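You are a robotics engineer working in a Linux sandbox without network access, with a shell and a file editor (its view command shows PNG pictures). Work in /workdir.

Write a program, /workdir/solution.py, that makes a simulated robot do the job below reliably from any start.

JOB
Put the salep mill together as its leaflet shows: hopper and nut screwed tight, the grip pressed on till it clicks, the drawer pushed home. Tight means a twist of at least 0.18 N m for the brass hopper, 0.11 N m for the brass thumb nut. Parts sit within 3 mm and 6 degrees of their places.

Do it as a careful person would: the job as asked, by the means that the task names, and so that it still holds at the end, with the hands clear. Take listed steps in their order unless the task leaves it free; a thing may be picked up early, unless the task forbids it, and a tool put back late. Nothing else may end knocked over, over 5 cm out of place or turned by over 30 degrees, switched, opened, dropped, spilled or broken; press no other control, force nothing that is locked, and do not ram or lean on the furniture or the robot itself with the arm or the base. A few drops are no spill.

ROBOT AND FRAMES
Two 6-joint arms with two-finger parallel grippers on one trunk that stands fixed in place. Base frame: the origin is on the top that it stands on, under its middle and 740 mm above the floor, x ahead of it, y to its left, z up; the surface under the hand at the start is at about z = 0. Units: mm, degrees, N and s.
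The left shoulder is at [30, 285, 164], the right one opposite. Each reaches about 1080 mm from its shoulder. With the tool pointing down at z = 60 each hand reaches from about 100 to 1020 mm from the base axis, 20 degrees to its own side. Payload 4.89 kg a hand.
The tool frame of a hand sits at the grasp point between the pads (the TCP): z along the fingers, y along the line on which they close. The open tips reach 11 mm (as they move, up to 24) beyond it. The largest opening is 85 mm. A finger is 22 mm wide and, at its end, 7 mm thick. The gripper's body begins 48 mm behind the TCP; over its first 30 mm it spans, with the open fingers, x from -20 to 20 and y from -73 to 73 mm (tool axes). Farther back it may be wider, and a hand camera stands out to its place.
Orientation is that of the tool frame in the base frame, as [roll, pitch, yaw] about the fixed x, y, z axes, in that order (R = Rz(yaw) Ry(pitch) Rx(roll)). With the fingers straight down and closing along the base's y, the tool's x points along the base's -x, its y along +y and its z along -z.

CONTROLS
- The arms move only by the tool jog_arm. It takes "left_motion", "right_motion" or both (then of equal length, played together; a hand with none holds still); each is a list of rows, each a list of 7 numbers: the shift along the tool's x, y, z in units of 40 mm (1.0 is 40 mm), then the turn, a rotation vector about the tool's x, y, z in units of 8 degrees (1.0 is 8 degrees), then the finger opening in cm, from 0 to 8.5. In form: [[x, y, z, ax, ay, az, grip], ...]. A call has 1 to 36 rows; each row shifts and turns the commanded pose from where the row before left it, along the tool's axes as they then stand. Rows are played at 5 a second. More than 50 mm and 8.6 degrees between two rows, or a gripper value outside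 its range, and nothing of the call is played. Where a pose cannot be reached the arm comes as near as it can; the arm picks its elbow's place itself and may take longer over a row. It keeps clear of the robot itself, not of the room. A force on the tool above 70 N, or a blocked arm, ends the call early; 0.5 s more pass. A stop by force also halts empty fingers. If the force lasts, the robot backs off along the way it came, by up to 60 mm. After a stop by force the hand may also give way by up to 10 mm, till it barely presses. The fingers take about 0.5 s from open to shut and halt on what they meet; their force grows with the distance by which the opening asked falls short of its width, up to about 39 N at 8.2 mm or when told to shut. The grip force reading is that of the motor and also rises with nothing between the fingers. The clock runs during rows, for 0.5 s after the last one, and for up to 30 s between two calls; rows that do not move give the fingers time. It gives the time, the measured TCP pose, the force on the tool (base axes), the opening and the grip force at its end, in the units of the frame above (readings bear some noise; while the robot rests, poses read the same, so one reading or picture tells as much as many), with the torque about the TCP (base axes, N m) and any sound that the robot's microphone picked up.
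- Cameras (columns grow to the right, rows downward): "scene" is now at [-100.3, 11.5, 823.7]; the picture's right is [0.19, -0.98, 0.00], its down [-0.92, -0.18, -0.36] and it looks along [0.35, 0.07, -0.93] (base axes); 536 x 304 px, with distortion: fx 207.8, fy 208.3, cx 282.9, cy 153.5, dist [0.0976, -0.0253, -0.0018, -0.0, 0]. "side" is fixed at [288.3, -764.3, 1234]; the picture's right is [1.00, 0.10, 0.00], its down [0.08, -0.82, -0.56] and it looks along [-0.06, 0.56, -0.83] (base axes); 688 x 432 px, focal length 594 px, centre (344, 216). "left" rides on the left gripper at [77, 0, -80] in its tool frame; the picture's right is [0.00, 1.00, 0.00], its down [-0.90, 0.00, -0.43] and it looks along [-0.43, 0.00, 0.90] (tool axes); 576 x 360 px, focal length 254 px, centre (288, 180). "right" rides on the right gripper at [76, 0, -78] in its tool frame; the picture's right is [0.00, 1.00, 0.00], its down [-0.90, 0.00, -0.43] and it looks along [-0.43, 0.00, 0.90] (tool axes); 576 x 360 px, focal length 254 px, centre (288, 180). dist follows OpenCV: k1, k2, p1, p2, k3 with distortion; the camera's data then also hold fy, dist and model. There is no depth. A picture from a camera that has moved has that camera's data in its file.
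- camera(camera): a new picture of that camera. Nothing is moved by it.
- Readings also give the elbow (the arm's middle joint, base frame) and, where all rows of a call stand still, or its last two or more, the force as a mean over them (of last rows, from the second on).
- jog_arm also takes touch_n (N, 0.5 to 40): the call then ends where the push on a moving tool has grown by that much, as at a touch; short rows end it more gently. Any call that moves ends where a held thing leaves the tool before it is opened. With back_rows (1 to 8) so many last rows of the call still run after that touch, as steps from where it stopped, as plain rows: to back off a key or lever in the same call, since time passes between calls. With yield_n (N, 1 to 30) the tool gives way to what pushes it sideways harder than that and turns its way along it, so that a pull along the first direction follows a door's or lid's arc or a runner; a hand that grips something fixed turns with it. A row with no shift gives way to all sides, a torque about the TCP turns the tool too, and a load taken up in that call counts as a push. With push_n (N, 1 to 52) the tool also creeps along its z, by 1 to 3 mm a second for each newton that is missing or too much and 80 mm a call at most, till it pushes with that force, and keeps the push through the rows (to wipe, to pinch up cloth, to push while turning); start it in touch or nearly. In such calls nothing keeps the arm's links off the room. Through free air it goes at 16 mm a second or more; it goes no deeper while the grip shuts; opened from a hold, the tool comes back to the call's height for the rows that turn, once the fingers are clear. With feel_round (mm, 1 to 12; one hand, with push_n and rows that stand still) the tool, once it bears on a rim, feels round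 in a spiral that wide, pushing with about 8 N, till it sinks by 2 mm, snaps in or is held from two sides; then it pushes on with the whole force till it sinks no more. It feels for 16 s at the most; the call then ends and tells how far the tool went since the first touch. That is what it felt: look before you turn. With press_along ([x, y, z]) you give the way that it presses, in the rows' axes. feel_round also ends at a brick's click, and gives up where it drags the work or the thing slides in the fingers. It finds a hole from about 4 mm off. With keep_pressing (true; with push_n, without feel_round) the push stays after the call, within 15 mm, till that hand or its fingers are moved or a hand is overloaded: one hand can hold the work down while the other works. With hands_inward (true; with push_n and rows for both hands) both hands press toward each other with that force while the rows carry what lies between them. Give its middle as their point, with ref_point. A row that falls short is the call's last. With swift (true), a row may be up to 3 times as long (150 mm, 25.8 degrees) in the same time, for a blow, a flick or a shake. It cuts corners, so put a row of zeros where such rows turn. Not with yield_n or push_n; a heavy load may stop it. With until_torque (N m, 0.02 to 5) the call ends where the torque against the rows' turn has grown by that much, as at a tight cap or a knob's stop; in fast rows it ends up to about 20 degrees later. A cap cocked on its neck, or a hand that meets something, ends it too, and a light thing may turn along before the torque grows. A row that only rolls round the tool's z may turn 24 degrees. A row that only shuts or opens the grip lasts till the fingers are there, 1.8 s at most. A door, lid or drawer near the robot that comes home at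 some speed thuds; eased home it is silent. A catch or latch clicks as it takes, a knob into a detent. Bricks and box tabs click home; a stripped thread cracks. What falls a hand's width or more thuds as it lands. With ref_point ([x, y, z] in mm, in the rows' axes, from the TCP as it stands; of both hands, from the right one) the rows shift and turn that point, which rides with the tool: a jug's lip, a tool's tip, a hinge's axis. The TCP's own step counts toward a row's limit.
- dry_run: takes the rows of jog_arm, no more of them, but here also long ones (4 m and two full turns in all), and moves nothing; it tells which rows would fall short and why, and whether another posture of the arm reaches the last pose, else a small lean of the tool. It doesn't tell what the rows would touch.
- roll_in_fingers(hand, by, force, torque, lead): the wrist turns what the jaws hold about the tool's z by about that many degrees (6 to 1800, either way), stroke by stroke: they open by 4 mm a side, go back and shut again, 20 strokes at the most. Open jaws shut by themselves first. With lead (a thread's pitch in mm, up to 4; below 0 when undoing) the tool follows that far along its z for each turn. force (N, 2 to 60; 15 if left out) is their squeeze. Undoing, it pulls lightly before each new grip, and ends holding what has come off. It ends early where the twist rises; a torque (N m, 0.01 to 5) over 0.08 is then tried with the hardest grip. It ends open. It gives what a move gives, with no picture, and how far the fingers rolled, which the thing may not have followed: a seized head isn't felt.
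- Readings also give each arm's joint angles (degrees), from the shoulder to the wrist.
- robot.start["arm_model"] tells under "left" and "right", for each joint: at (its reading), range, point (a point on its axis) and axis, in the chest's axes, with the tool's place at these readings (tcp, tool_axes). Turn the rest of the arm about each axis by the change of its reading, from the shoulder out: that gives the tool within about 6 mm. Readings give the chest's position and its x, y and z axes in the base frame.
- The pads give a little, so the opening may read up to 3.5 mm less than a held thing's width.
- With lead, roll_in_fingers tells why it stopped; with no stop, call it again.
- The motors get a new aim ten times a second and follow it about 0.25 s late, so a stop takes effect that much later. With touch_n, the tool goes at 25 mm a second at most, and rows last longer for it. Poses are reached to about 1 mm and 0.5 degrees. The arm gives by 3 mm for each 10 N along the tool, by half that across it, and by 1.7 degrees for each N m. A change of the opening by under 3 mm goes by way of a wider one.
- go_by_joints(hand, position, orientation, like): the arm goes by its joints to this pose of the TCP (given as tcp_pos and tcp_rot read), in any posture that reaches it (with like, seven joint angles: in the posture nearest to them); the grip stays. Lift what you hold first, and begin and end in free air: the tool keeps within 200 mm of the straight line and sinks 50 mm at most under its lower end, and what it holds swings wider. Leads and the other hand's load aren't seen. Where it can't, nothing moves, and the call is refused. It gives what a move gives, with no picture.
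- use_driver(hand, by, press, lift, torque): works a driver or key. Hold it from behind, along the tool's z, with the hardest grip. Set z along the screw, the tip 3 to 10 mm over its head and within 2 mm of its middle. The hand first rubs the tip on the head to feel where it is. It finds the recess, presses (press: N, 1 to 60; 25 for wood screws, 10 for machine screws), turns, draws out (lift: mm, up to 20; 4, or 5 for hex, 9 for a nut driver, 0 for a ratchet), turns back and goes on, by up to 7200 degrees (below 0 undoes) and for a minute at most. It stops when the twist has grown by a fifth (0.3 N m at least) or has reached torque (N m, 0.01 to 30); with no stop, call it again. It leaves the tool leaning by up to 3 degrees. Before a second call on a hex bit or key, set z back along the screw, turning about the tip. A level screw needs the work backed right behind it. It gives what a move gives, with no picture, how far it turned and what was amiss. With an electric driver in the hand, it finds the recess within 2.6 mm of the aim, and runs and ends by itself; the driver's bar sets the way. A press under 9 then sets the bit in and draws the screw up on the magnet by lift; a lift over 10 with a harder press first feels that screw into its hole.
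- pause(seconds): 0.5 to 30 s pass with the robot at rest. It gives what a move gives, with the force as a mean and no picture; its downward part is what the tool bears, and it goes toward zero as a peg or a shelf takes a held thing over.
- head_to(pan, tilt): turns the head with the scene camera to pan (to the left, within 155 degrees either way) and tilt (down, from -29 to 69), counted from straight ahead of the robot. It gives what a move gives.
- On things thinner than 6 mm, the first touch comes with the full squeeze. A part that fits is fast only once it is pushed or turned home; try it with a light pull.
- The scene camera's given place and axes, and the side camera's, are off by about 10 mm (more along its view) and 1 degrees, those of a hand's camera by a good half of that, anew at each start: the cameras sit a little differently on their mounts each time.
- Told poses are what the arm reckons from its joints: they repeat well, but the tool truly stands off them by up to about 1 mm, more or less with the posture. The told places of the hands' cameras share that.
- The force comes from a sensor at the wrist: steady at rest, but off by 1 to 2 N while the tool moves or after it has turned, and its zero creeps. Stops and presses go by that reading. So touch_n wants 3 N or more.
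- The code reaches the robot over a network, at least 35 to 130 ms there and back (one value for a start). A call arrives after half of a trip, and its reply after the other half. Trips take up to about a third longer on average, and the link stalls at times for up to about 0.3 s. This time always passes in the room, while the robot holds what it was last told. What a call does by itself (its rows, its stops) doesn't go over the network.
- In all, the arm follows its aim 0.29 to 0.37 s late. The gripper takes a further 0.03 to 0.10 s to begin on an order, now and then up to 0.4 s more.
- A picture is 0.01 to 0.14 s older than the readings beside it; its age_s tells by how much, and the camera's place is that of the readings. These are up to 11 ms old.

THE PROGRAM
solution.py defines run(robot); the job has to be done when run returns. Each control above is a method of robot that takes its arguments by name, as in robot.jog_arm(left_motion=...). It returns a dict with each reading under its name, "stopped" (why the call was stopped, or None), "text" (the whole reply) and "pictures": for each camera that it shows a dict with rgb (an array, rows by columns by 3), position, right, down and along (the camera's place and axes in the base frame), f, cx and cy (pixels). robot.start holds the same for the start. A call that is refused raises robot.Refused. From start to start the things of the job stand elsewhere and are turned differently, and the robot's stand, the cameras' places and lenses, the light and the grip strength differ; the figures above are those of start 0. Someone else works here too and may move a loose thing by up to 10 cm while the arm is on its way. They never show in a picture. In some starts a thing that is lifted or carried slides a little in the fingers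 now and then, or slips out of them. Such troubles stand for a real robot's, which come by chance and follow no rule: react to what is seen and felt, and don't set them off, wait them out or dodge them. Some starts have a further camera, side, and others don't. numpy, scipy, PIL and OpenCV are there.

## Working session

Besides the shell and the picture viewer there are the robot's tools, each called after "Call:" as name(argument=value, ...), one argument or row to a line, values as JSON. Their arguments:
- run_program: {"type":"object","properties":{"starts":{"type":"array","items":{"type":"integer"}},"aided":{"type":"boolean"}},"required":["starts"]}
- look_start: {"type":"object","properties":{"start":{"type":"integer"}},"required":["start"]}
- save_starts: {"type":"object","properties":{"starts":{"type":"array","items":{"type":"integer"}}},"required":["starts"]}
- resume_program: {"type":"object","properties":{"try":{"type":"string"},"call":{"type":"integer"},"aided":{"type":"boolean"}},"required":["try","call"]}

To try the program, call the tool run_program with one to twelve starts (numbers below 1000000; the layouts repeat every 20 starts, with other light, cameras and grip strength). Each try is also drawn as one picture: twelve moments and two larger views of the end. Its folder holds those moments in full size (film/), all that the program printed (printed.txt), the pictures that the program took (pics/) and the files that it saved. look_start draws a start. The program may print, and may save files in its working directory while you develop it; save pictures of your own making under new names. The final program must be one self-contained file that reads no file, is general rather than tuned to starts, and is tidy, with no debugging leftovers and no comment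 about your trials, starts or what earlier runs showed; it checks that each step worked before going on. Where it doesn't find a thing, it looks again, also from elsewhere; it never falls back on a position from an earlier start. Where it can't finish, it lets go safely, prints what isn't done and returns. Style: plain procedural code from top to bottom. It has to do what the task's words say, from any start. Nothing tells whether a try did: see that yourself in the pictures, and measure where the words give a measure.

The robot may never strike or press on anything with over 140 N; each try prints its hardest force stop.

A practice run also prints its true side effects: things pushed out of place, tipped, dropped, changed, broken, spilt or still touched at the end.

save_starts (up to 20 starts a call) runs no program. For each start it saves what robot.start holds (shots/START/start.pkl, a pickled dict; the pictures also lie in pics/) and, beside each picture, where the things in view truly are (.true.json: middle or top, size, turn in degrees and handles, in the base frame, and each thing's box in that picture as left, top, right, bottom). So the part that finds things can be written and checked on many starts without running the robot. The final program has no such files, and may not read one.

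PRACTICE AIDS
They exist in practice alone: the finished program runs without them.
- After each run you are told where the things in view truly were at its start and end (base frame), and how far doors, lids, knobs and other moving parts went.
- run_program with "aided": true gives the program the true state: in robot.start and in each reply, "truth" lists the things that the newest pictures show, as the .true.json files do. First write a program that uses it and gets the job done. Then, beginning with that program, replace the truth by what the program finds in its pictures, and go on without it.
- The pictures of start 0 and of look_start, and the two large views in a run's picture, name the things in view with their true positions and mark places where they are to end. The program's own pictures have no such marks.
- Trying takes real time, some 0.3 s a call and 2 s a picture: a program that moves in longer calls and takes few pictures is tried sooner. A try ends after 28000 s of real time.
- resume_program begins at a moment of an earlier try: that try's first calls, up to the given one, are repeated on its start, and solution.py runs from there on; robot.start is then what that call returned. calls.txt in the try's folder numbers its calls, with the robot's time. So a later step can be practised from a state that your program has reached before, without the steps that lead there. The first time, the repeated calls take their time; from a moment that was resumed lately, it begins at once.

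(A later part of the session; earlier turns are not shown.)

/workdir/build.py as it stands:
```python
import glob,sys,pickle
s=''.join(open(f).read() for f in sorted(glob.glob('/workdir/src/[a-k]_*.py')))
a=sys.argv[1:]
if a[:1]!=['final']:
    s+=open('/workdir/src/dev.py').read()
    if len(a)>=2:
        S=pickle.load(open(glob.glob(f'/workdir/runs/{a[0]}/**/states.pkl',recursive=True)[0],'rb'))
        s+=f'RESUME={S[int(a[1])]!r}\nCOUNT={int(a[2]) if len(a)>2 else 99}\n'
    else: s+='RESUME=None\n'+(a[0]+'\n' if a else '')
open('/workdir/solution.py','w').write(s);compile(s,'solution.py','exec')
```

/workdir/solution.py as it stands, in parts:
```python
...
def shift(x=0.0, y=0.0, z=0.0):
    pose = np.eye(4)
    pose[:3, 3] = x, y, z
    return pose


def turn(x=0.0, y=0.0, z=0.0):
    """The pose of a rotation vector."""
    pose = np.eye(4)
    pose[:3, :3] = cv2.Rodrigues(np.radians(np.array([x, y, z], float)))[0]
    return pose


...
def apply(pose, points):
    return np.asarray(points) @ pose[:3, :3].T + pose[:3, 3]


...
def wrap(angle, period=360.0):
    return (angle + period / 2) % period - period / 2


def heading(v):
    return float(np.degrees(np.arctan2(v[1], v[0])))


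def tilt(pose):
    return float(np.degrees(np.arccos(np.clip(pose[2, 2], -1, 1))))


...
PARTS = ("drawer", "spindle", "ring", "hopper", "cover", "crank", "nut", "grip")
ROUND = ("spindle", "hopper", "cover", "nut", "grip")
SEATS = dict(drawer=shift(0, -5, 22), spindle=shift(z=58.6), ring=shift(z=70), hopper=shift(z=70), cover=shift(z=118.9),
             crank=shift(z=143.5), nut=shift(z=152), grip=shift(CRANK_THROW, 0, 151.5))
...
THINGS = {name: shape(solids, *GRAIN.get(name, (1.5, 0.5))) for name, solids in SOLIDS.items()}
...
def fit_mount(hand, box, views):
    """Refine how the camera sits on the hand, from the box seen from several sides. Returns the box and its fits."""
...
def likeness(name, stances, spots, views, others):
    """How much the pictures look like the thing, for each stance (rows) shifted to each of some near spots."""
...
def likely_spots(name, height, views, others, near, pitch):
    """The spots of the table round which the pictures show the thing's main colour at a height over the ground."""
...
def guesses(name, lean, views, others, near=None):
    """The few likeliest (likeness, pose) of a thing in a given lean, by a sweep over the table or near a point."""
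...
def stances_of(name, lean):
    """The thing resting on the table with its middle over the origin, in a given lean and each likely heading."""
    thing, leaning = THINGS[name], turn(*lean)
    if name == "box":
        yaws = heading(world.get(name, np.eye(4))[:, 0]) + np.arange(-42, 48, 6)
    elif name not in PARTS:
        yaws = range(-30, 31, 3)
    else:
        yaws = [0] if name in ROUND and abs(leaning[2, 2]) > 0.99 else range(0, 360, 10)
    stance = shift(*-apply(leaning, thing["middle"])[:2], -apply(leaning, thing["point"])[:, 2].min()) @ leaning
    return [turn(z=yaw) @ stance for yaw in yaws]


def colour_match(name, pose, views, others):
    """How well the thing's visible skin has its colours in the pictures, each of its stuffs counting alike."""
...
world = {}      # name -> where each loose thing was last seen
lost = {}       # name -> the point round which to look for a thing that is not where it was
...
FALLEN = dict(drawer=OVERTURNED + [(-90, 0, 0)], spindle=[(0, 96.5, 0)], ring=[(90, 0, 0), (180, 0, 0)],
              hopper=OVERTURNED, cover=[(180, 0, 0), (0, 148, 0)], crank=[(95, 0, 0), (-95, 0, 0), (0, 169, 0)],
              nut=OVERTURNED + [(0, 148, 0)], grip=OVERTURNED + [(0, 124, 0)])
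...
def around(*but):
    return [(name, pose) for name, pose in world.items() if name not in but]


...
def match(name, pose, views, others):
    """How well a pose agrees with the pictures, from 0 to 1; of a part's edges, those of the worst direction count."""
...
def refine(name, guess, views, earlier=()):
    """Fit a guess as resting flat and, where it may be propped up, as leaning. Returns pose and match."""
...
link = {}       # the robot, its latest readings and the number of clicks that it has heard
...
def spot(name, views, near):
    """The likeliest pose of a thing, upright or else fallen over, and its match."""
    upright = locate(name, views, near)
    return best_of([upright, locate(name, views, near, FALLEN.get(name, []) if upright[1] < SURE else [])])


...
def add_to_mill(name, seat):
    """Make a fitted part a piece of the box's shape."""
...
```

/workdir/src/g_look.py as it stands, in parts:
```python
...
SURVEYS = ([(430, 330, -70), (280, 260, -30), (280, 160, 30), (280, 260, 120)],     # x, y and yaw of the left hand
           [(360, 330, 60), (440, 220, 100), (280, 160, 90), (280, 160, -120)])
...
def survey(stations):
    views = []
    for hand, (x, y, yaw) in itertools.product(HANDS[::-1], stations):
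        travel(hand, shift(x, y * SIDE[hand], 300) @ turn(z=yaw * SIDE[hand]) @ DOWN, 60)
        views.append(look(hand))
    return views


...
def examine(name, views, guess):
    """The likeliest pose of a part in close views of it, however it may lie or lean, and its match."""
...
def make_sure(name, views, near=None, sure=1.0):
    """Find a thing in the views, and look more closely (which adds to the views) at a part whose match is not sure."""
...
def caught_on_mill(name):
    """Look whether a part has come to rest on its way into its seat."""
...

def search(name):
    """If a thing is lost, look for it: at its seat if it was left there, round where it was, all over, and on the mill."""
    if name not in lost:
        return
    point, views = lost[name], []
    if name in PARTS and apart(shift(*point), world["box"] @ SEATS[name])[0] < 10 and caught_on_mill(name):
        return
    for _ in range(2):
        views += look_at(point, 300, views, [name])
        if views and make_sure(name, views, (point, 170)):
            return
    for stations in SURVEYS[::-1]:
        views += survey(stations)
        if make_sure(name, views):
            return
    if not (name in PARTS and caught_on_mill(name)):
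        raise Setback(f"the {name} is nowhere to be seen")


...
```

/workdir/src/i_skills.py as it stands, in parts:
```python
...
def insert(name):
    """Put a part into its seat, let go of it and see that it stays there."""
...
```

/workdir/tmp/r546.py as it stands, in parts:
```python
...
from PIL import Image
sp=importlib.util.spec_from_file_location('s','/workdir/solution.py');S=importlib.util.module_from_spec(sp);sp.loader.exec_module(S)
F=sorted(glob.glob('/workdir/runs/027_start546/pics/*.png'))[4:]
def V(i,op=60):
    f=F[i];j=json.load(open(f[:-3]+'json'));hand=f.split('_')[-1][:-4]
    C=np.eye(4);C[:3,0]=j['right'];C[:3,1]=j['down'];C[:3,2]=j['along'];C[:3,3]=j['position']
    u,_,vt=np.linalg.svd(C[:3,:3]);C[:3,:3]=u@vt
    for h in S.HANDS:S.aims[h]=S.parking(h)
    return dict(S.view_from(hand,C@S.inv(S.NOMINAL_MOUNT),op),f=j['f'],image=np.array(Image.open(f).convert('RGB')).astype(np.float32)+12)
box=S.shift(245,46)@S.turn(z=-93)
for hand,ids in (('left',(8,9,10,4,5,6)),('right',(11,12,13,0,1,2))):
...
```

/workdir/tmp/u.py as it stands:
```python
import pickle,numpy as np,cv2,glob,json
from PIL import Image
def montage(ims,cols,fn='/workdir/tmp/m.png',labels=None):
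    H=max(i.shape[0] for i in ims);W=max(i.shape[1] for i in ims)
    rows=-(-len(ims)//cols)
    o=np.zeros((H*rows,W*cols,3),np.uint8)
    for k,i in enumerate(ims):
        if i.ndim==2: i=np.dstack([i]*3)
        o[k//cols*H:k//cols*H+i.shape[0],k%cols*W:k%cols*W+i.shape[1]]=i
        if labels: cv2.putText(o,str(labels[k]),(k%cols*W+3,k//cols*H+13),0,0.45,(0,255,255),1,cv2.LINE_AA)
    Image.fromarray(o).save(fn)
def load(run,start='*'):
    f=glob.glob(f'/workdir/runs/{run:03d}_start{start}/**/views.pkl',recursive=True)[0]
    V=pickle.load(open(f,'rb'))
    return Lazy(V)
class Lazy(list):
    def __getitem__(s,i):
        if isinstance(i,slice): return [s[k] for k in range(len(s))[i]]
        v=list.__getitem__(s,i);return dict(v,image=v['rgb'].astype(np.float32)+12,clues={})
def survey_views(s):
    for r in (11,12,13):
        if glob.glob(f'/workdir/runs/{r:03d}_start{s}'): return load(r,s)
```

```bash
cd /workdir; export OMP_NUM_THREADS=1 OPENBLAS_NUM_THREADS=1; cat > tmp/c688.py <<'E'
import sys,json;sys.path.insert(0,'/workdir/tmp')
from u import *
F=sorted(glob.glob('/workdir/runs/029_start688/pics/*.png'))[4:]
print(len(F));ims=[];L=[]
for i,f in enumerate(F):
    j=json.load(open(f[:-3]+'json'));d=np.array([425,-109,10])-j['position']
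    z=d@j['along'];u,v=288+j['f']*(d@j['right'])/z,180+j['f']*(d@j['down'])/z
    if z>0 and 40<u<536 and 30<v<240 and i>30 and len(ims)<48:
        im=np.pad(np.array(Image.open(f).convert('RGB')),((70,70),(70,70),(0,0)))
        ims.append(cv2.resize(im[int(v):int(v)+140,int(u):int(u)+140],(180,180),interpolation=cv2.INTER_CUBIC));L.append(f'{i} {int(z)}')
montage(ims,8,labels=L)
E
python tmp/c688.py
```

```text
236
```

View /workdir/tmp/m.png

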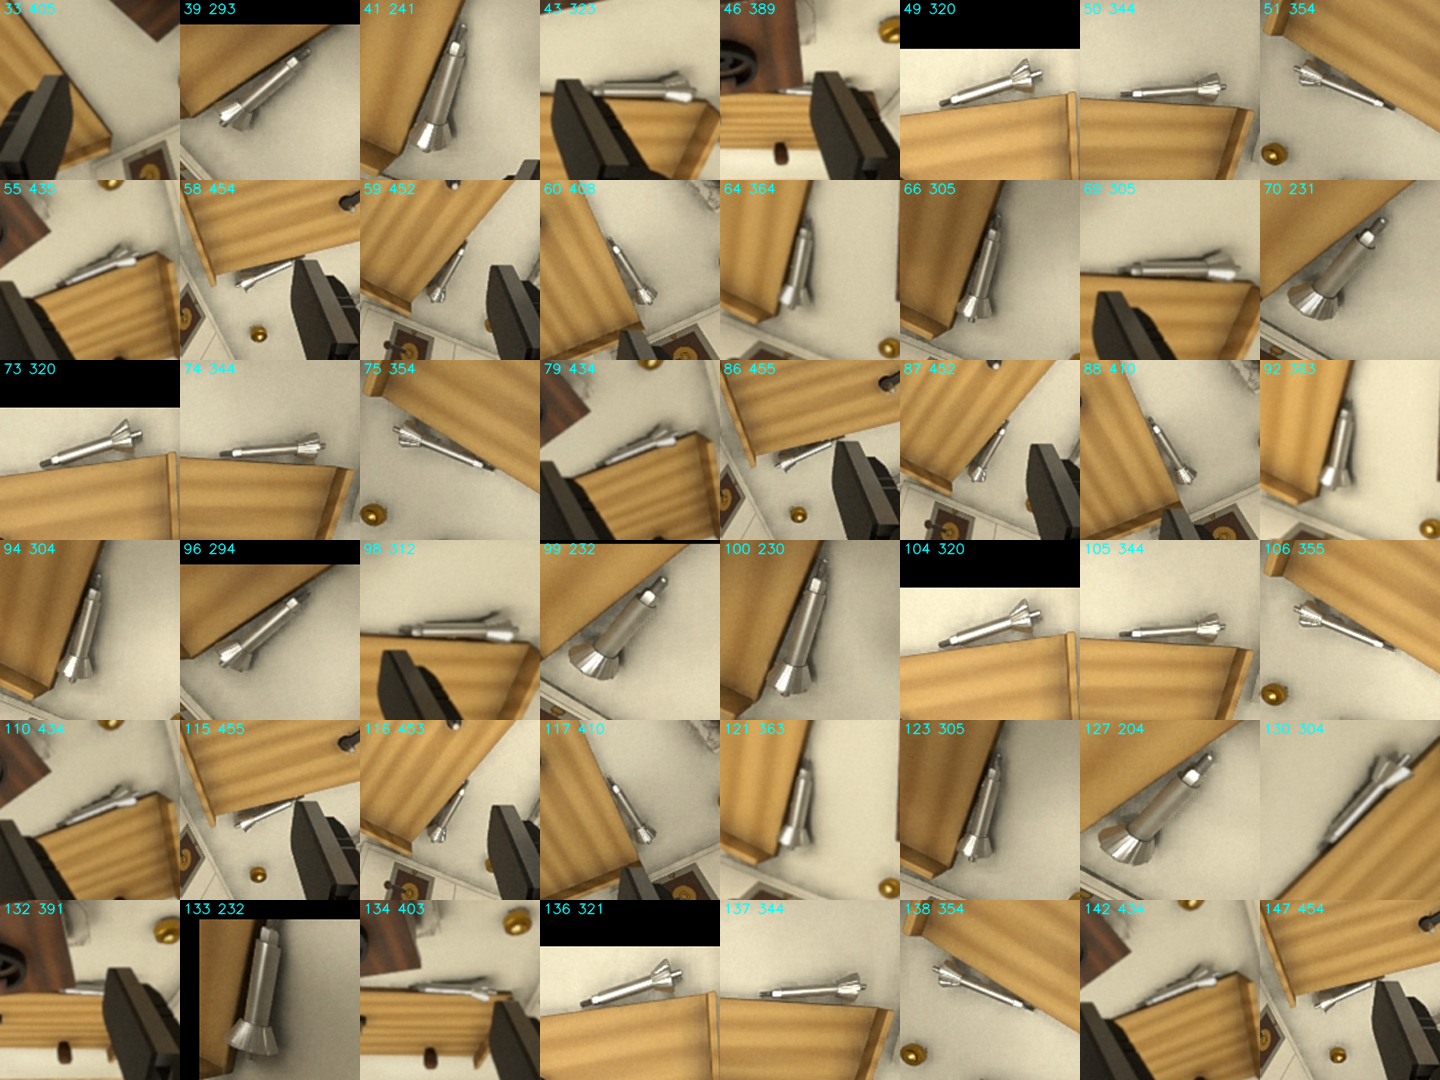

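```bash
cd /workdir; export OMP_NUM_THREADS=1 OPENBLAS_NUM_THREADS=1; cp solution.py /tmp/solution_029.py; cp -r src /tmp/src_bak9
python - <<'E'
s=open('tmp/r546.py').read()
s=s[:s.index('box=S.shift(245')].replace('027_start546','029_start688')+'''
box=S.shift(317,52)@S.turn(z=-76)
for hand,ids in (('left',(8,9,10,4,5,6)),('right',(11,12,13,0,1,2))):
    b,s=S.fit_mount(hand,box,[V(i,30) for i in ids]);b,s=S.fit_mount(hand,b,[V(i,30) for i in ids])
S.world['box']=b
S.add_to_mill('drawer',S.SEATS['drawer'])
S.world.update({'hopper':S.shift(370,220,10),'right board':S.shift(364,-218)@S.turn(z=-3),'left board':S.shift(378,258),'nut':S.shift(474,3),'cover':S.shift(531,-282),'ring':S.shift(352,295,10),'grip':S.shift(411,-288,10),'crank':S.shift(273,-191,10)@S.turn(z=18)@S.shift(-35),'leaflet':S.shift(625,26)@S.turn(z=1)})
def say(t,p,s):print(t,np.round(S.apply(p,S.THINGS['spindle']['middle']),1),'tilt',round(S.tilt(p)),'dir',round(S.heading(p[:,2])),'score',round(s,2),flush=True)
'''
open('tmp/r688.py','w').write(s)
E
time python - <<'E'
import sys;sys.path.insert(0,'/workdir/tmp')
from r688 import *
n='spindle';O=S.around(n)
st=S.stances_of(n,S.FALLEN[n][0]);vs=[V(i) for i in (39,41,49,50,51)]
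T,s=max((S.refine(n,S.shift(425,-109)@p,vs) for p in st if abs(S.wrap(S.heading(p[:,2])-180))<16),key=lambda r:r[1]);say('true',T,s)
for i in (39,41,49,50,51,60,64,66,70,99,100,127,133):print(i,round(S.match(n,T,[V(i)],O),2),round(S.colour_match(n,T,[V(i)],O),2),end=' | ')
print()
for ids in (range(38,40),range(38,46),range(38,56),range(38,66)):
    vs=[V(i) for i in ids]
    sp=S.likely_spots(n,S.apply(st[0],S.THINGS[n]['middle'])[2]+4,vs,O,None,4)
    print(ids,'spots',len(sp),'nearest',np.linalg.norm(sp[:,:2]-(425,-109),axis=1).min().round(1))
    here=np.mgrid[410:441:4,-124:-93:4,0:1].reshape(3,-1).T.astype(float)
    print('  likeness at truth',S.likeness(n,np.array(st),here,vs,O).max().round(3))
    for l,p in S.guesses(n,S.FALLEN[n][0],vs,O):say('   guess',p,l)
    say('  spot',*S.spot(n,vs,None))
E
```

```text
true [ 427.1 -109.4    8.8] tilt 97 dir -175 score 0.58
39 0.56 0.81 | 41 0.59 0.83 | 49 0.57 0.72 | 50 0.58 0.76 | 51 0.54 0.7 | 60 0.58 0.81 | 64 0.2 0.77 | 66 0.59 0.86 | 70 0.42 0.85 | 99 0.59 0.86 | 100 0.53 0.8 | 127 0.53 0.86 | 133 0.57 0.87 | 
range(38, 40) spots 14285 nearest 1.4
  likeness at truth 0.071
   guess [240.  284.   19.5] tilt 96 dir -90 score 0.1
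   guess [516.  364.   19.5] tilt 96 dir -30 score 0.1
   guess [240.  300.    9.5] tilt 96 dir -90 score 0.09
   guess [528.  340.    9.5] tilt 96 dir 90 score 0.09
   guess [528.  200.   19.5] tilt 96 dir -100 score 0.09
  spot [277.3 -15.   74.1] tilt 0 dir -39 score 0.26
range(38, 46) spots 25884 nearest 1.4
  likeness at truth 0.107
   guess [148.  576.    9.5] tilt 96 dir 50 score 0.2
   guess [580.  636.    9.5] tilt 96 dir -20 score 0.18
   guess [688.  632.    9.5] tilt 96 dir -170 score 0.18
   guess [664.  632.    9.5] tilt 96 dir -170 score 0.17
   guess [712.  532.    9.5] tilt 96 dir 80 score 0.17
  spot [490.3 552.9  52.5] tilt 0 dir -42 score 0.21
range(38, 56) spots 32601 nearest 1.4
  likeness at truth 0.098
   guess [680.  640.    9.5] tilt 96 dir -170 score 0.17
   guess [712.  532.    9.5] tilt 96 dir 80 score 0.17
   guess [712.  564.    9.5] tilt 96 dir 80 score 0.17
   guess [712.  540.    9.5] tilt 96 dir 80 score 0.16
   guess [700.  640.    9.5] tilt 96 dir -170 score 0.16
  spot [57.4 -6.4 52.5] tilt 0 dir 68 score 0.2
range(38, 66) spots 33433 nearest 1.4
  likeness at truth 0.098
   guess [680.  640.    9.5] tilt 96 dir -170 score 0.17
   guess [700.  640.    9.5] tilt 96 dir -170 score 0.16
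   guess [656.  636.    9.5] tilt 96 dir -170 score 0.15
   guess [688.  624.    9.5] tilt 96 dir 170 score 0.15
   guess [708.  624.    9.5] tilt 96 dir 170 score 0.15
  spot [58.4  9.6 52.5] tilt 0 dir -2 score 0.18
real	2m9.228s
user	2m6.613s
sys	0m2.520s
```

```bash
cd /workdir; export OMP_NUM_THREADS=1 OPENBLAS_NUM_THREADS=1
python - <<'E'
s=open('/workdir/solution.py').read()
old="yaws = [0] if name in ROUND and abs(leaning[2, 2]) > 0.99 else range(0, 360, 10)"
assert s.count(old)==1
open('/tmp/cand.py','w').write(s.replace(old,'yaws = [0] if name in ROUND and abs(leaning[2, 2]) > 0.99 else range(0, 360, 4 if name == "spindle" else 10)'))
open('/workdir/tmp/r688b.py','w').write(open('/workdir/tmp/r688.py').read().replace('/workdir/solution.py','/tmp/cand.py'))
E
cat > /tmp/t.py <<'E'
import sys;sys.path.insert(0,'/workdir/tmp')
from r688b import *
import resource
n='spindle';O=S.around(n)
st=S.stances_of(n,S.FALLEN[n][0])
for ids,near in eval(sys.argv[1]):
    vs=[V(i) for i in ids];t=time.time()
    here=np.mgrid[408:441:4,-124:-93:4,0:1].reshape(3,-1).T.astype(float)
    print(ids,near,'likeness at truth',S.likeness(n,np.array(st),here,vs,O).max().round(3))
    say('  spot',*S.spot(n,vs,near and (np.array(near),170)));print('  s',round(time.time()-t),'MB',resource.getrusage(0).ru_maxrss//1000)
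E
(python /tmp/t.py "[(range(38,40),(400,-60,0)),(range(38,42),(400,-60,0)),(range(66,67),(400,-60,0)),(range(38,56),None)]" > /tmp/o1 & python /tmp/t.py "[(range(94,97),(400,-60,0)),(range(38,66),None)]" > /tmp/o2; wait); cat /tmp/o1 /tmp/o2
```

```text
range(38, 40) (400, -60, 0) likeness at truth 0.077
  spot [262.4  27.1  74.1] tilt 0 dir -159 score 0.27
  s 3 MB 283
range(38, 42) (400, -60, 0) likeness at truth 0.091
  spot [ 426.6 -109.2    9.5] tilt 97 dir -176 score 0.54
  s 7 MB 329
range(66, 67) (400, -60, 0) likeness at truth 0.095
  spot [271.9  -6.4  74.1] tilt 0 dir 39 score 0.31
  s 3 MB 329
range(38, 56) None likeness at truth 0.126
  spot [57.4 -6.4 52.5] tilt 0 dir 68 score 0.2
  s 49 MB 516
range(94, 97) (400, -60, 0) likeness at truth 0.092
  spot [ 425.8 -104.9    9.5] tilt 96 dir -175 score 0.34
  s 6 MB 308
range(38, 66) None likeness at truth 0.126
  spot [58.4  9.6 52.5] tilt 0 dir -2 score 0.18
  s 59 MB 622
```

```bash
cd /workdir; export OMP_NUM_THREADS=1 OPENBLAS_NUM_THREADS=1
cat > /tmp/t2.py <<'E'
import sys;sys.path.insert(0,'/workdir/tmp')
exec(f'from {sys.argv[1]} import *')
n='spindle'
for ids in (range(38,66),range(66,94),range(94,123)):
    vs=[V(i) for i in ids]
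    for c in ((450,-90),(360,-90),(450,-180),(180,0)):
        t=time.time();say((ids,c),*S.spot(n,vs,(c,65)));print('   s',round(time.time()-t,1))
E
(timeout 100 python /tmp/t2.py r688 > /tmp/o1 & timeout 100 python /tmp/t2.py r688b > /tmp/o2; wait); paste - - < /tmp/o1; echo; paste - - < /tmp/o2; grep -n "" runs/029_start688/calls.txt | sed -n '100,150p' | awk '{printf "%s:%s:%s ", $1,$2,substr($4,1,4)}'; grep camera runs/029_start688/calls.txt | sed -n '37,42p'
```

```text
(range(38, 66), (450, -90)) [ 426.5 -116.     9.5] tilt 96 dir 179 score 0.34	   s 7.0
(range(38, 66), (360, -90)) [ 417.2 -115.5    9.5] tilt 83 dir 0 score 0.28	   s 2.4
(range(38, 66), (450, -180)) [ 457.1 -111.6   49.5] tilt 3 dir -138 score 0.26	   s 4.9
(range(38, 66), (180, 0)) [246.3  -0.7  20.8] tilt 111 dir -100 score 0.12	   s 2.1
(range(66, 94), (450, -90)) [ 427.3 -116.1    9.5] tilt 97 dir -180 score 0.33	   s 6.7
(range(66, 94), (360, -90)) [ 426.  -105.9   10.8] tilt 99 dir -169 score 0.33	   s 3.0
(range(66, 94), (450, -180)) [ 459.8 -113.    55. ] tilt 1 dir -109 score 0.24	   s 3.6
(range(66, 94), (180, 0)) [124.5  -3.4  52.5] tilt 0 dir -93 score 0.04	   s 1.8
(range(94, 123), (450, -90)) [ 425.9 -107.     9.5] tilt 96 dir -172 score 0.35	   s 6.6
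(range(94, 123), (360, -90)) [ 425.9 -106.8    9.5] tilt 97 dir -172 score 0.36	   s 3.1
(range(94, 123), (450, -180)) [ 460.2 -113.7   52.5] tilt 0 dir -170 score 0.19	   s 4.4
(range(94, 123), (180, 0)) [136.   -3.7  52.5] tilt 0 dir 114 score 0.04	   s 1.8

(range(38, 66), (450, -90)) [ 461.6 -108.    52.5] tilt 0 dir -146 score 0.23	   s 6.9
(range(38, 66), (360, -90)) [ 415.6 -114.8   10.2] tilt 91 dir -179 score 0.26	   s 3.7
(range(38, 66), (450, -180)) [ 457.1 -111.6   49.5] tilt 3 dir -138 score 0.26	   s 5.5
(range(38, 66), (180, 0)) [246.3  -0.7  20.8] tilt 111 dir -100 score 0.12	   s 2.1
(range(66, 94), (450, -90)) [ 426.7 -109.1    9.5] tilt 97 dir -175 score 0.48	   s 5.2
(range(66, 94), (360, -90)) [ 426.3 -106.7    9.2] tilt 97 dir -172 score 0.35	   s 4.0
(range(66, 94), (450, -180)) [ 459.8 -113.    55. ] tilt 1 dir -109 score 0.24	   s 4.1
(range(66, 94), (180, 0)) [248.5   5.9  56.9] tilt 106 dir -103 score 0.12	   s 2.5
(range(94, 123), (450, -90)) [ 426.6 -109.1    9.5] tilt 97 dir -175 score 0.5	   s 6.2
(range(94, 123), (360, -90)) [ 425.9 -106.9    9.5] tilt 97 dir -172 score 0.36	   s 3.4
(range(94, 123), (450, -180)) [ 460.2 -113.7   52.5] tilt 0 dir -170 score 0.19	   s 4.4
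(range(94, 123), (180, 0)) [136.   -3.7  52.5] tilt 0 dir 114 score 0.04	   s 1.7
100:100:313.2:jog_ 101:101:313.3:came 102:102:325.2:jog_ 103:103:328.0:jog_ 104:104:328.1:came 105:105:330.3:jog_ 106:106:333.1:jog_ 107:107:334.8:jog_ 108:108:336.6:jog_ 109:109:336.8:came 110:110:340.7:jog_ 111:111:344.2:jog_ 112:112:348.1:jog_ 113:113:349.2:jog_ 114:114:353.9:jog_ 115:115:354.0:came 116:116:356.1:jog_ 117:117:356.2:came 118:118:360.0:jog_ 119:119:360.1:came 120:120:363.2:jog_ 121:121:363.3:came 122:122:374.9:jog_ 123:123:379.1:jog_ 124:124:379.3:came 125:125:383.8:jog_ 126:126:388.2:jog_ 127:127:388.4:came 128:128:403.6:jog_ 129:129:407.2:jog_ 130:130:407.3:came 131:131:411.8:jog_ 132:132:411.9:came 133:133:420.1:jog_ 134:134:424.9:jog_ 135:135:425.1:came 136:136:437.7:jog_ 137:137:437.8:came 138:138:440.1:jog_ 139:139:440.2:came 140:140:442.2:jog_ 141:141:442.4:came 142:142:448.8:jog_ 143:143:448.9:came 144:144:453.3:jog_ 145:145:456.2:jog_ 146:146:456.3:came 147:147:458.5:jog_ 148:148:458.6:came 149:149:460.7:jog_ 150:150:460.8:came 101 313.3 s camera
104 328.1 s camera
109 336.8 s camera
115 354.0 s camera
117 356.2 s camera
119 360.1 s camera
```

```bash
cd /workdir; export OMP_NUM_THREADS=1 OPENBLAS_NUM_THREADS=1; python - <<'E'
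f='src/g_look.py';s=open(f).read()
old='''def search(name):
'''
new='''def comb_table(name, views):
    """Search the table patch by patch, so that clutter elsewhere can't crowd a faint part out."""
    patches = [(centre, 65) for centre in itertools.product(range(180, 541, 90), range(-450, 451, 90))]
    patches.sort(key=lambda patch: -spot(name, views, patch)[1])
    return any(make_sure(name, views, patch) for patch in patches[:3])


def search(name):
'''
assert s.count(old)==1;s=s.replace(old,new)
old='''    if not (name in PARTS and caught_on_mill(name)):
'''
new='''    if not (name in PARTS and (caught_on_mill(name) or comb_table(name, views))):
'''
assert s.count(old)==1;open(f,'w').write(s.replace(old,new))
E
python build.py final; cp solution.py /tmp/cand.py; diff /tmp/solution_029.py solution.py
cat > /tmp/t3.py <<'E'
import sys;sys.path.insert(0,'/workdir/tmp')
from r688b import *
import itertools
n='spindle';vs=[V(i) for i in range(38,66)]
g=S.spot(n,vs,((450,-90),65))[0]
for ids in ((99,100),(41,70),(127,133),(69,70),(130,133)):say(('examine',ids),*S.examine(n,[V(i) for i in ids],g))
t=time.time();R=sorted(((c,S.spot(n,vs,(c,65))) for c in itertools.product(range(180,541,90),range(-450,451,90))),key=lambda r:-r[1][1])
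for c,r in R[:6]:say(c,*r)
print(time.time()-t)
E
nohup python /tmp/t3.py > /tmp/o3 2>&1 &
cat >> solution.py <<'E'


def _setup():
    world["box"] = min((world["box"] @ turn(z=a) for a in range(0, 360, 90)), key=lambda p: abs(wrap(heading(p[:, 0]) + 76)))
    add_to_mill("drawer", SEATS["drawer"])
    print("stock", {k: np.round(v[:3, 3]).tolist() for k, v in world.items()}, list(lost))
    world.pop("spindle", None)
    lost["spindle"] = np.array([400.0, -60, 0])
    views = survey(SURVEYS[1]) + survey(SURVEYS[0])
    print("comb", comb_table("spindle", views), np.round(apply(world.get("spindle", np.eye(4)), THINGS["spindle"]["middle"])), link["readings"]["time_s"])


def face_front(views):
    pass


STEPS, TRIES, PATIENCE = [STEPS[0], ("setup", _setup), STEPS[3]], 3, 300
E
```

```text
1088a1089,1095
> def comb_table(name, views):
>     """Search the table patch by patch, so that clutter elsewhere can't crowd a faint part out."""
>     patches = [(centre, 65) for centre in itertools.product(range(180, 541, 90), range(-450, 451, 90))]
>     patches.sort(key=lambda patch: -spot(name, views, patch)[1])
>     return any(make_sure(name, views, patch) for patch in patches[:3])
> 
> 
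1104c1111
<     if not (name in PARTS and caught_on_mill(name)):
---
>     if not (name in PARTS and (caught_on_mill(name) or comb_table(name, views))):
```

Call:
resume_program(
  try="029_start688",
  call=115,
)

```text
start 688: the program ran to its end; ended at 986 s after 183 calls; force stops 0; side effects: none; picture: runs/030_start688/film.png
truly, at the start (base frame, mm): mill box middle [317.0, 52.0, 40.0], turned -76.0 degrees; powder drawer middle [202.0, 231.0, 22.0], turned -67.0 degrees; burr spindle middle [427.0, 312.0, 63.0], turned 68.0 degrees; ring burr middle [352.0, 295.0, 20.0], turned 175.0 degrees; hopper cover middle [531.0, -282.0, 11.0], turned -55.0 degrees; mill crank middle [273.0, -191.0, 23.0], turned 18.0 degrees; brass hopper middle [370.0, 220.0, 38.0], turned -105.0 degrees; brass thumb nut middle [474.0, 3.0, 10.0], turned -154.0 degrees; wooden grip middle [411.0, -288.0, 26.0], turned 168.0 degrees; burr board middle [378.0, 258.0, 16.0], turned -90.0 degrees; mill leaflet middle [625.0, 26.0, 133.0], turned -89.0 degrees; crank board middle [364.0, -218.0, 16.0], turned -93.0 degrees
truly, at the end (base frame, mm): mill box middle [317.0, 52.0, 40.0], turned -76.0 degrees; powder drawer middle [303.0, 49.0, 39.0], turned -76.0 degrees; burr spindle middle [407.0, -46.0, 10.0], turned -58.0 degrees; ring burr middle [352.0, 295.0, 20.0], turned 175.0 degrees; hopper cover middle [531.0, -282.0, 11.0], turned -55.0 degrees; mill crank middle [273.0, -191.0, 23.0], turned 18.0 degrees; brass hopper middle [370.0, 220.0, 38.0], turned -105.0 degrees; brass thumb nut middle [446.0, 126.0, 10.0], turned -164.0 degrees; wooden grip middle [410.0, -288.0, 26.0], turned 168.0 degrees; burr board middle [378.0, 258.0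, 16.0], turned -90.0 degrees
stock {'box': [317.0, 52.0, 0.0], 'leaflet': [624.0, 26.0, -0.0], 'left board': [378.0, 258.0, -0.0], 'right board': [365.0, -219.0, -0.0], 'hopper': [370.0, 220.0, 10.0], 'cover': [531.0, -282.0, 0.0], 'crank': [239.0, -203.0, 12.0], 'grip': [411.0, -288.0, 10.0], 'nut': [474.0, 3.0, 0.0], 'ring': [352.0, 295.0, 10.0]} ['spindle']
comb True [ 426. -109.    8.] 751.2
Setback: the spindle slipped out of the fingers.
Setback: the spindle slipped out of the fingers.
Setback: the right hand met something on its way.
Not done: stand the spindle in the box.
```

```bash
cd /workdir; cp /tmp/solution_029.py solution.py; cat /tmp/o3
```

```text
('examine', (99, 100)) [ 426.2 -115.7    9.5] tilt 97 dir 179 score 0.33
('examine', (41, 70)) [ 426.5 -115.9    9.5] tilt 96 dir 179 score 0.33
('examine', (127, 133)) [ 426.6 -115.8    9.5] tilt 97 dir 179 score 0.25
('examine', (69, 70)) [ 428.  -108.9    8. ] tilt 98 dir -175 score 0.47
('examine', (130, 133)) [ 425.8 -107.8   11.4] tilt 95 dir -177 score 0.51
(450, -90) [ 426.5 -116.     9.5] tilt 96 dir 179 score 0.34
(270, 0) [272.   11.5  31.1] tilt 97 dir 120 score 0.28
(360, -90) [ 417.2 -115.5    9.5] tilt 83 dir 0 score 0.28
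(450, -180) [ 457.1 -111.6   49.5] tilt 3 dir -138 score 0.26
(540, -270) [ 499.1 -270.7    9.5] tilt 97 dir 91 score 0.23
(360, 90) [366.9 109.2  31.1] tilt 97 dir 103 score 0.22
144.16885113716125
```

```bash
cd /workdir; python build.py final; cmp solution.py /tmp/cand.py && echo same; diff /tmp/solution_029.py solution.py; grep -n -i "truth\|pickle\|open(\|_setup" solution.py; grep -n "print(" solution.py; tail -5 solution.py; pgrep -fa "t3.py"
```

```text
same
1088a1089,1095
> def comb_table(name, views):
>     """Search the table patch by patch, so that clutter elsewhere can't crowd a faint part out."""
>     patches = [(centre, 65) for centre in itertools.product(range(180, 541, 90), range(-450, 451, 90))]
>     patches.sort(key=lambda patch: -spot(name, views, patch)[1])
>     return any(make_sure(name, views, patch) for patch in patches[:3])
> 
> 
1104c1111
<     if not (name in PARTS and caught_on_mill(name)):
---
>     if not (name in PARTS and (caught_on_mill(name) or comb_table(name, views))):
1889:            print(f"Setback: {trouble}.")
1909:    print("Not done: " + "; ".join(step[0] for step in left) + "." if left else "The mill is put together.")
        left.pop(0)
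    attempt(robot, clear_hands)
    for hand in HANDS:
        attempt(robot, park, hand)
    print("Not done: " + "; ".join(step[0] for step in left) + "." if left else "The mill is put together.")
```

Call:
run_program(
  starts=[782,804],
)

```text
start 782: the program ran to its end; ended at 821 s after 319 calls; force stops 0; side effects: none; picture: runs/031_start782/film.png
truly, at the start (base frame, mm): mill box middle [229.0, -7.0, 40.0], turned -32.0 degrees; powder drawer middle [339.0, 303.0, 27.0], turned 66.0 degrees; burr spindle middle [224.0, 248.0, 53.0], turned 66.0 degrees; ring burr middle [538.0, 270.0, 10.0], turned 103.0 degrees; hopper cover middle [417.0, -158.0, 21.0], turned 145.0 degrees; mill crank middle [386.0, -56.0, 13.0], turned -112.0 degrees; brass hopper middle [298.0, 188.0, 38.0], turned 47.0 degrees; brass thumb nut middle [222.0, -214.0, 10.0], turned -6.0 degrees; wooden grip middle [363.0, 64.0, 16.0], turned -174.0 degrees; mill leaflet middle [628.0, -20.0, 133.0], turned -91.0 degrees; burr board middle [376.0, 210.0, 16.0], turned -91.0 degrees; crank board middle [370.0, -226.0, 16.0], turned -88.0 degrees
truly, at the end (base frame, mm): mill box middle [228.0, -6.0, 40.0], turned -35.0 degrees; powder drawer middle [220.0, -17.0, 39.0], turned -35.0 degrees; burr spindle middle [228.0, -5.0, 112.0], turned 77.0 degrees; ring burr middle [228.0, -6.0, 80.0], turned -35.0 degrees; hopper cover middle [228.0, -6.0, 130.0], turned 168.0 degrees; mill crank middle [257.0, -26.0, 155.0], turned -34.0 degrees; brass hopper middle [228.0, -6.0, 98.0], turned -12.0 degrees; brass thumb nut middle [228.0, -5.0, 163.0], turned 54.0 degrees; wooden grip middle [287.0, -46.0, 169.0], turned 150.0 degrees
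Setback: the cover has moved.
The mill is put together.

start 804: the program ran to its end; ended at 887 s after 328 calls; force stops 0; side effects: none; picture: runs/031_start804/film.png
truly, at the start (base frame, mm): mill box middle [178.0, -4.0, 40.0], turned 110.0 degrees; powder drawer middle [192.0, 330.0, 28.0], turned 2.0 degrees; burr spindle middle [283.0, 147.0, 63.0], turned 1.0 degrees; ring burr middle [170.0, 202.0, 20.0], turned 25.0 degrees; hopper cover middle [123.0, -155.0, 16.0], turned 65.0 degrees; mill crank middle [245.0, -140.0, 23.0], turned -155.0 degrees; brass hopper middle [362.0, 21.0, 28.0], turned 170.0 degrees; brass thumb nut middle [119.0, -240.0, 10.0], turned -127.0 degrees; wooden grip middle [374.0, -164.0, 26.0], turned -88.0 degrees; mill leaflet middle [533.0, -45.0, 133.0], turned -91.0 degrees; crank board middle [278.0, -222.0, 16.0], turned -90.0 degrees; burr board middle [233.0, 234.0, 16.0], turned -85.0 degrees
truly, at the end (base frame, mm): mill box middle [177.0, -5.0, 40.0], turned 108.0 degrees; powder drawer middle [191.0, -1.0, 39.0], turned 107.0 degrees; burr spindle middle [177.0, -6.0, 112.0], turned 159.0 degrees; ring burr middle [177.0, -6.0, 80.0], turned 107.0 degrees; hopper cover middle [177.0, -5.0, 130.0], turned 173.0 degrees; mill crank middle [166.0, 29.0, 155.0], turned 108.0 degrees; brass hopper middle [177.0, -5.0, 98.0], turned 83.0 degrees; brass thumb nut middle [177.0, -5.0, 163.0], turned -102.0 degrees; wooden grip middle [155.0, 63.0, 169.0], turned -10.0 degrees
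The mill is put together.
```

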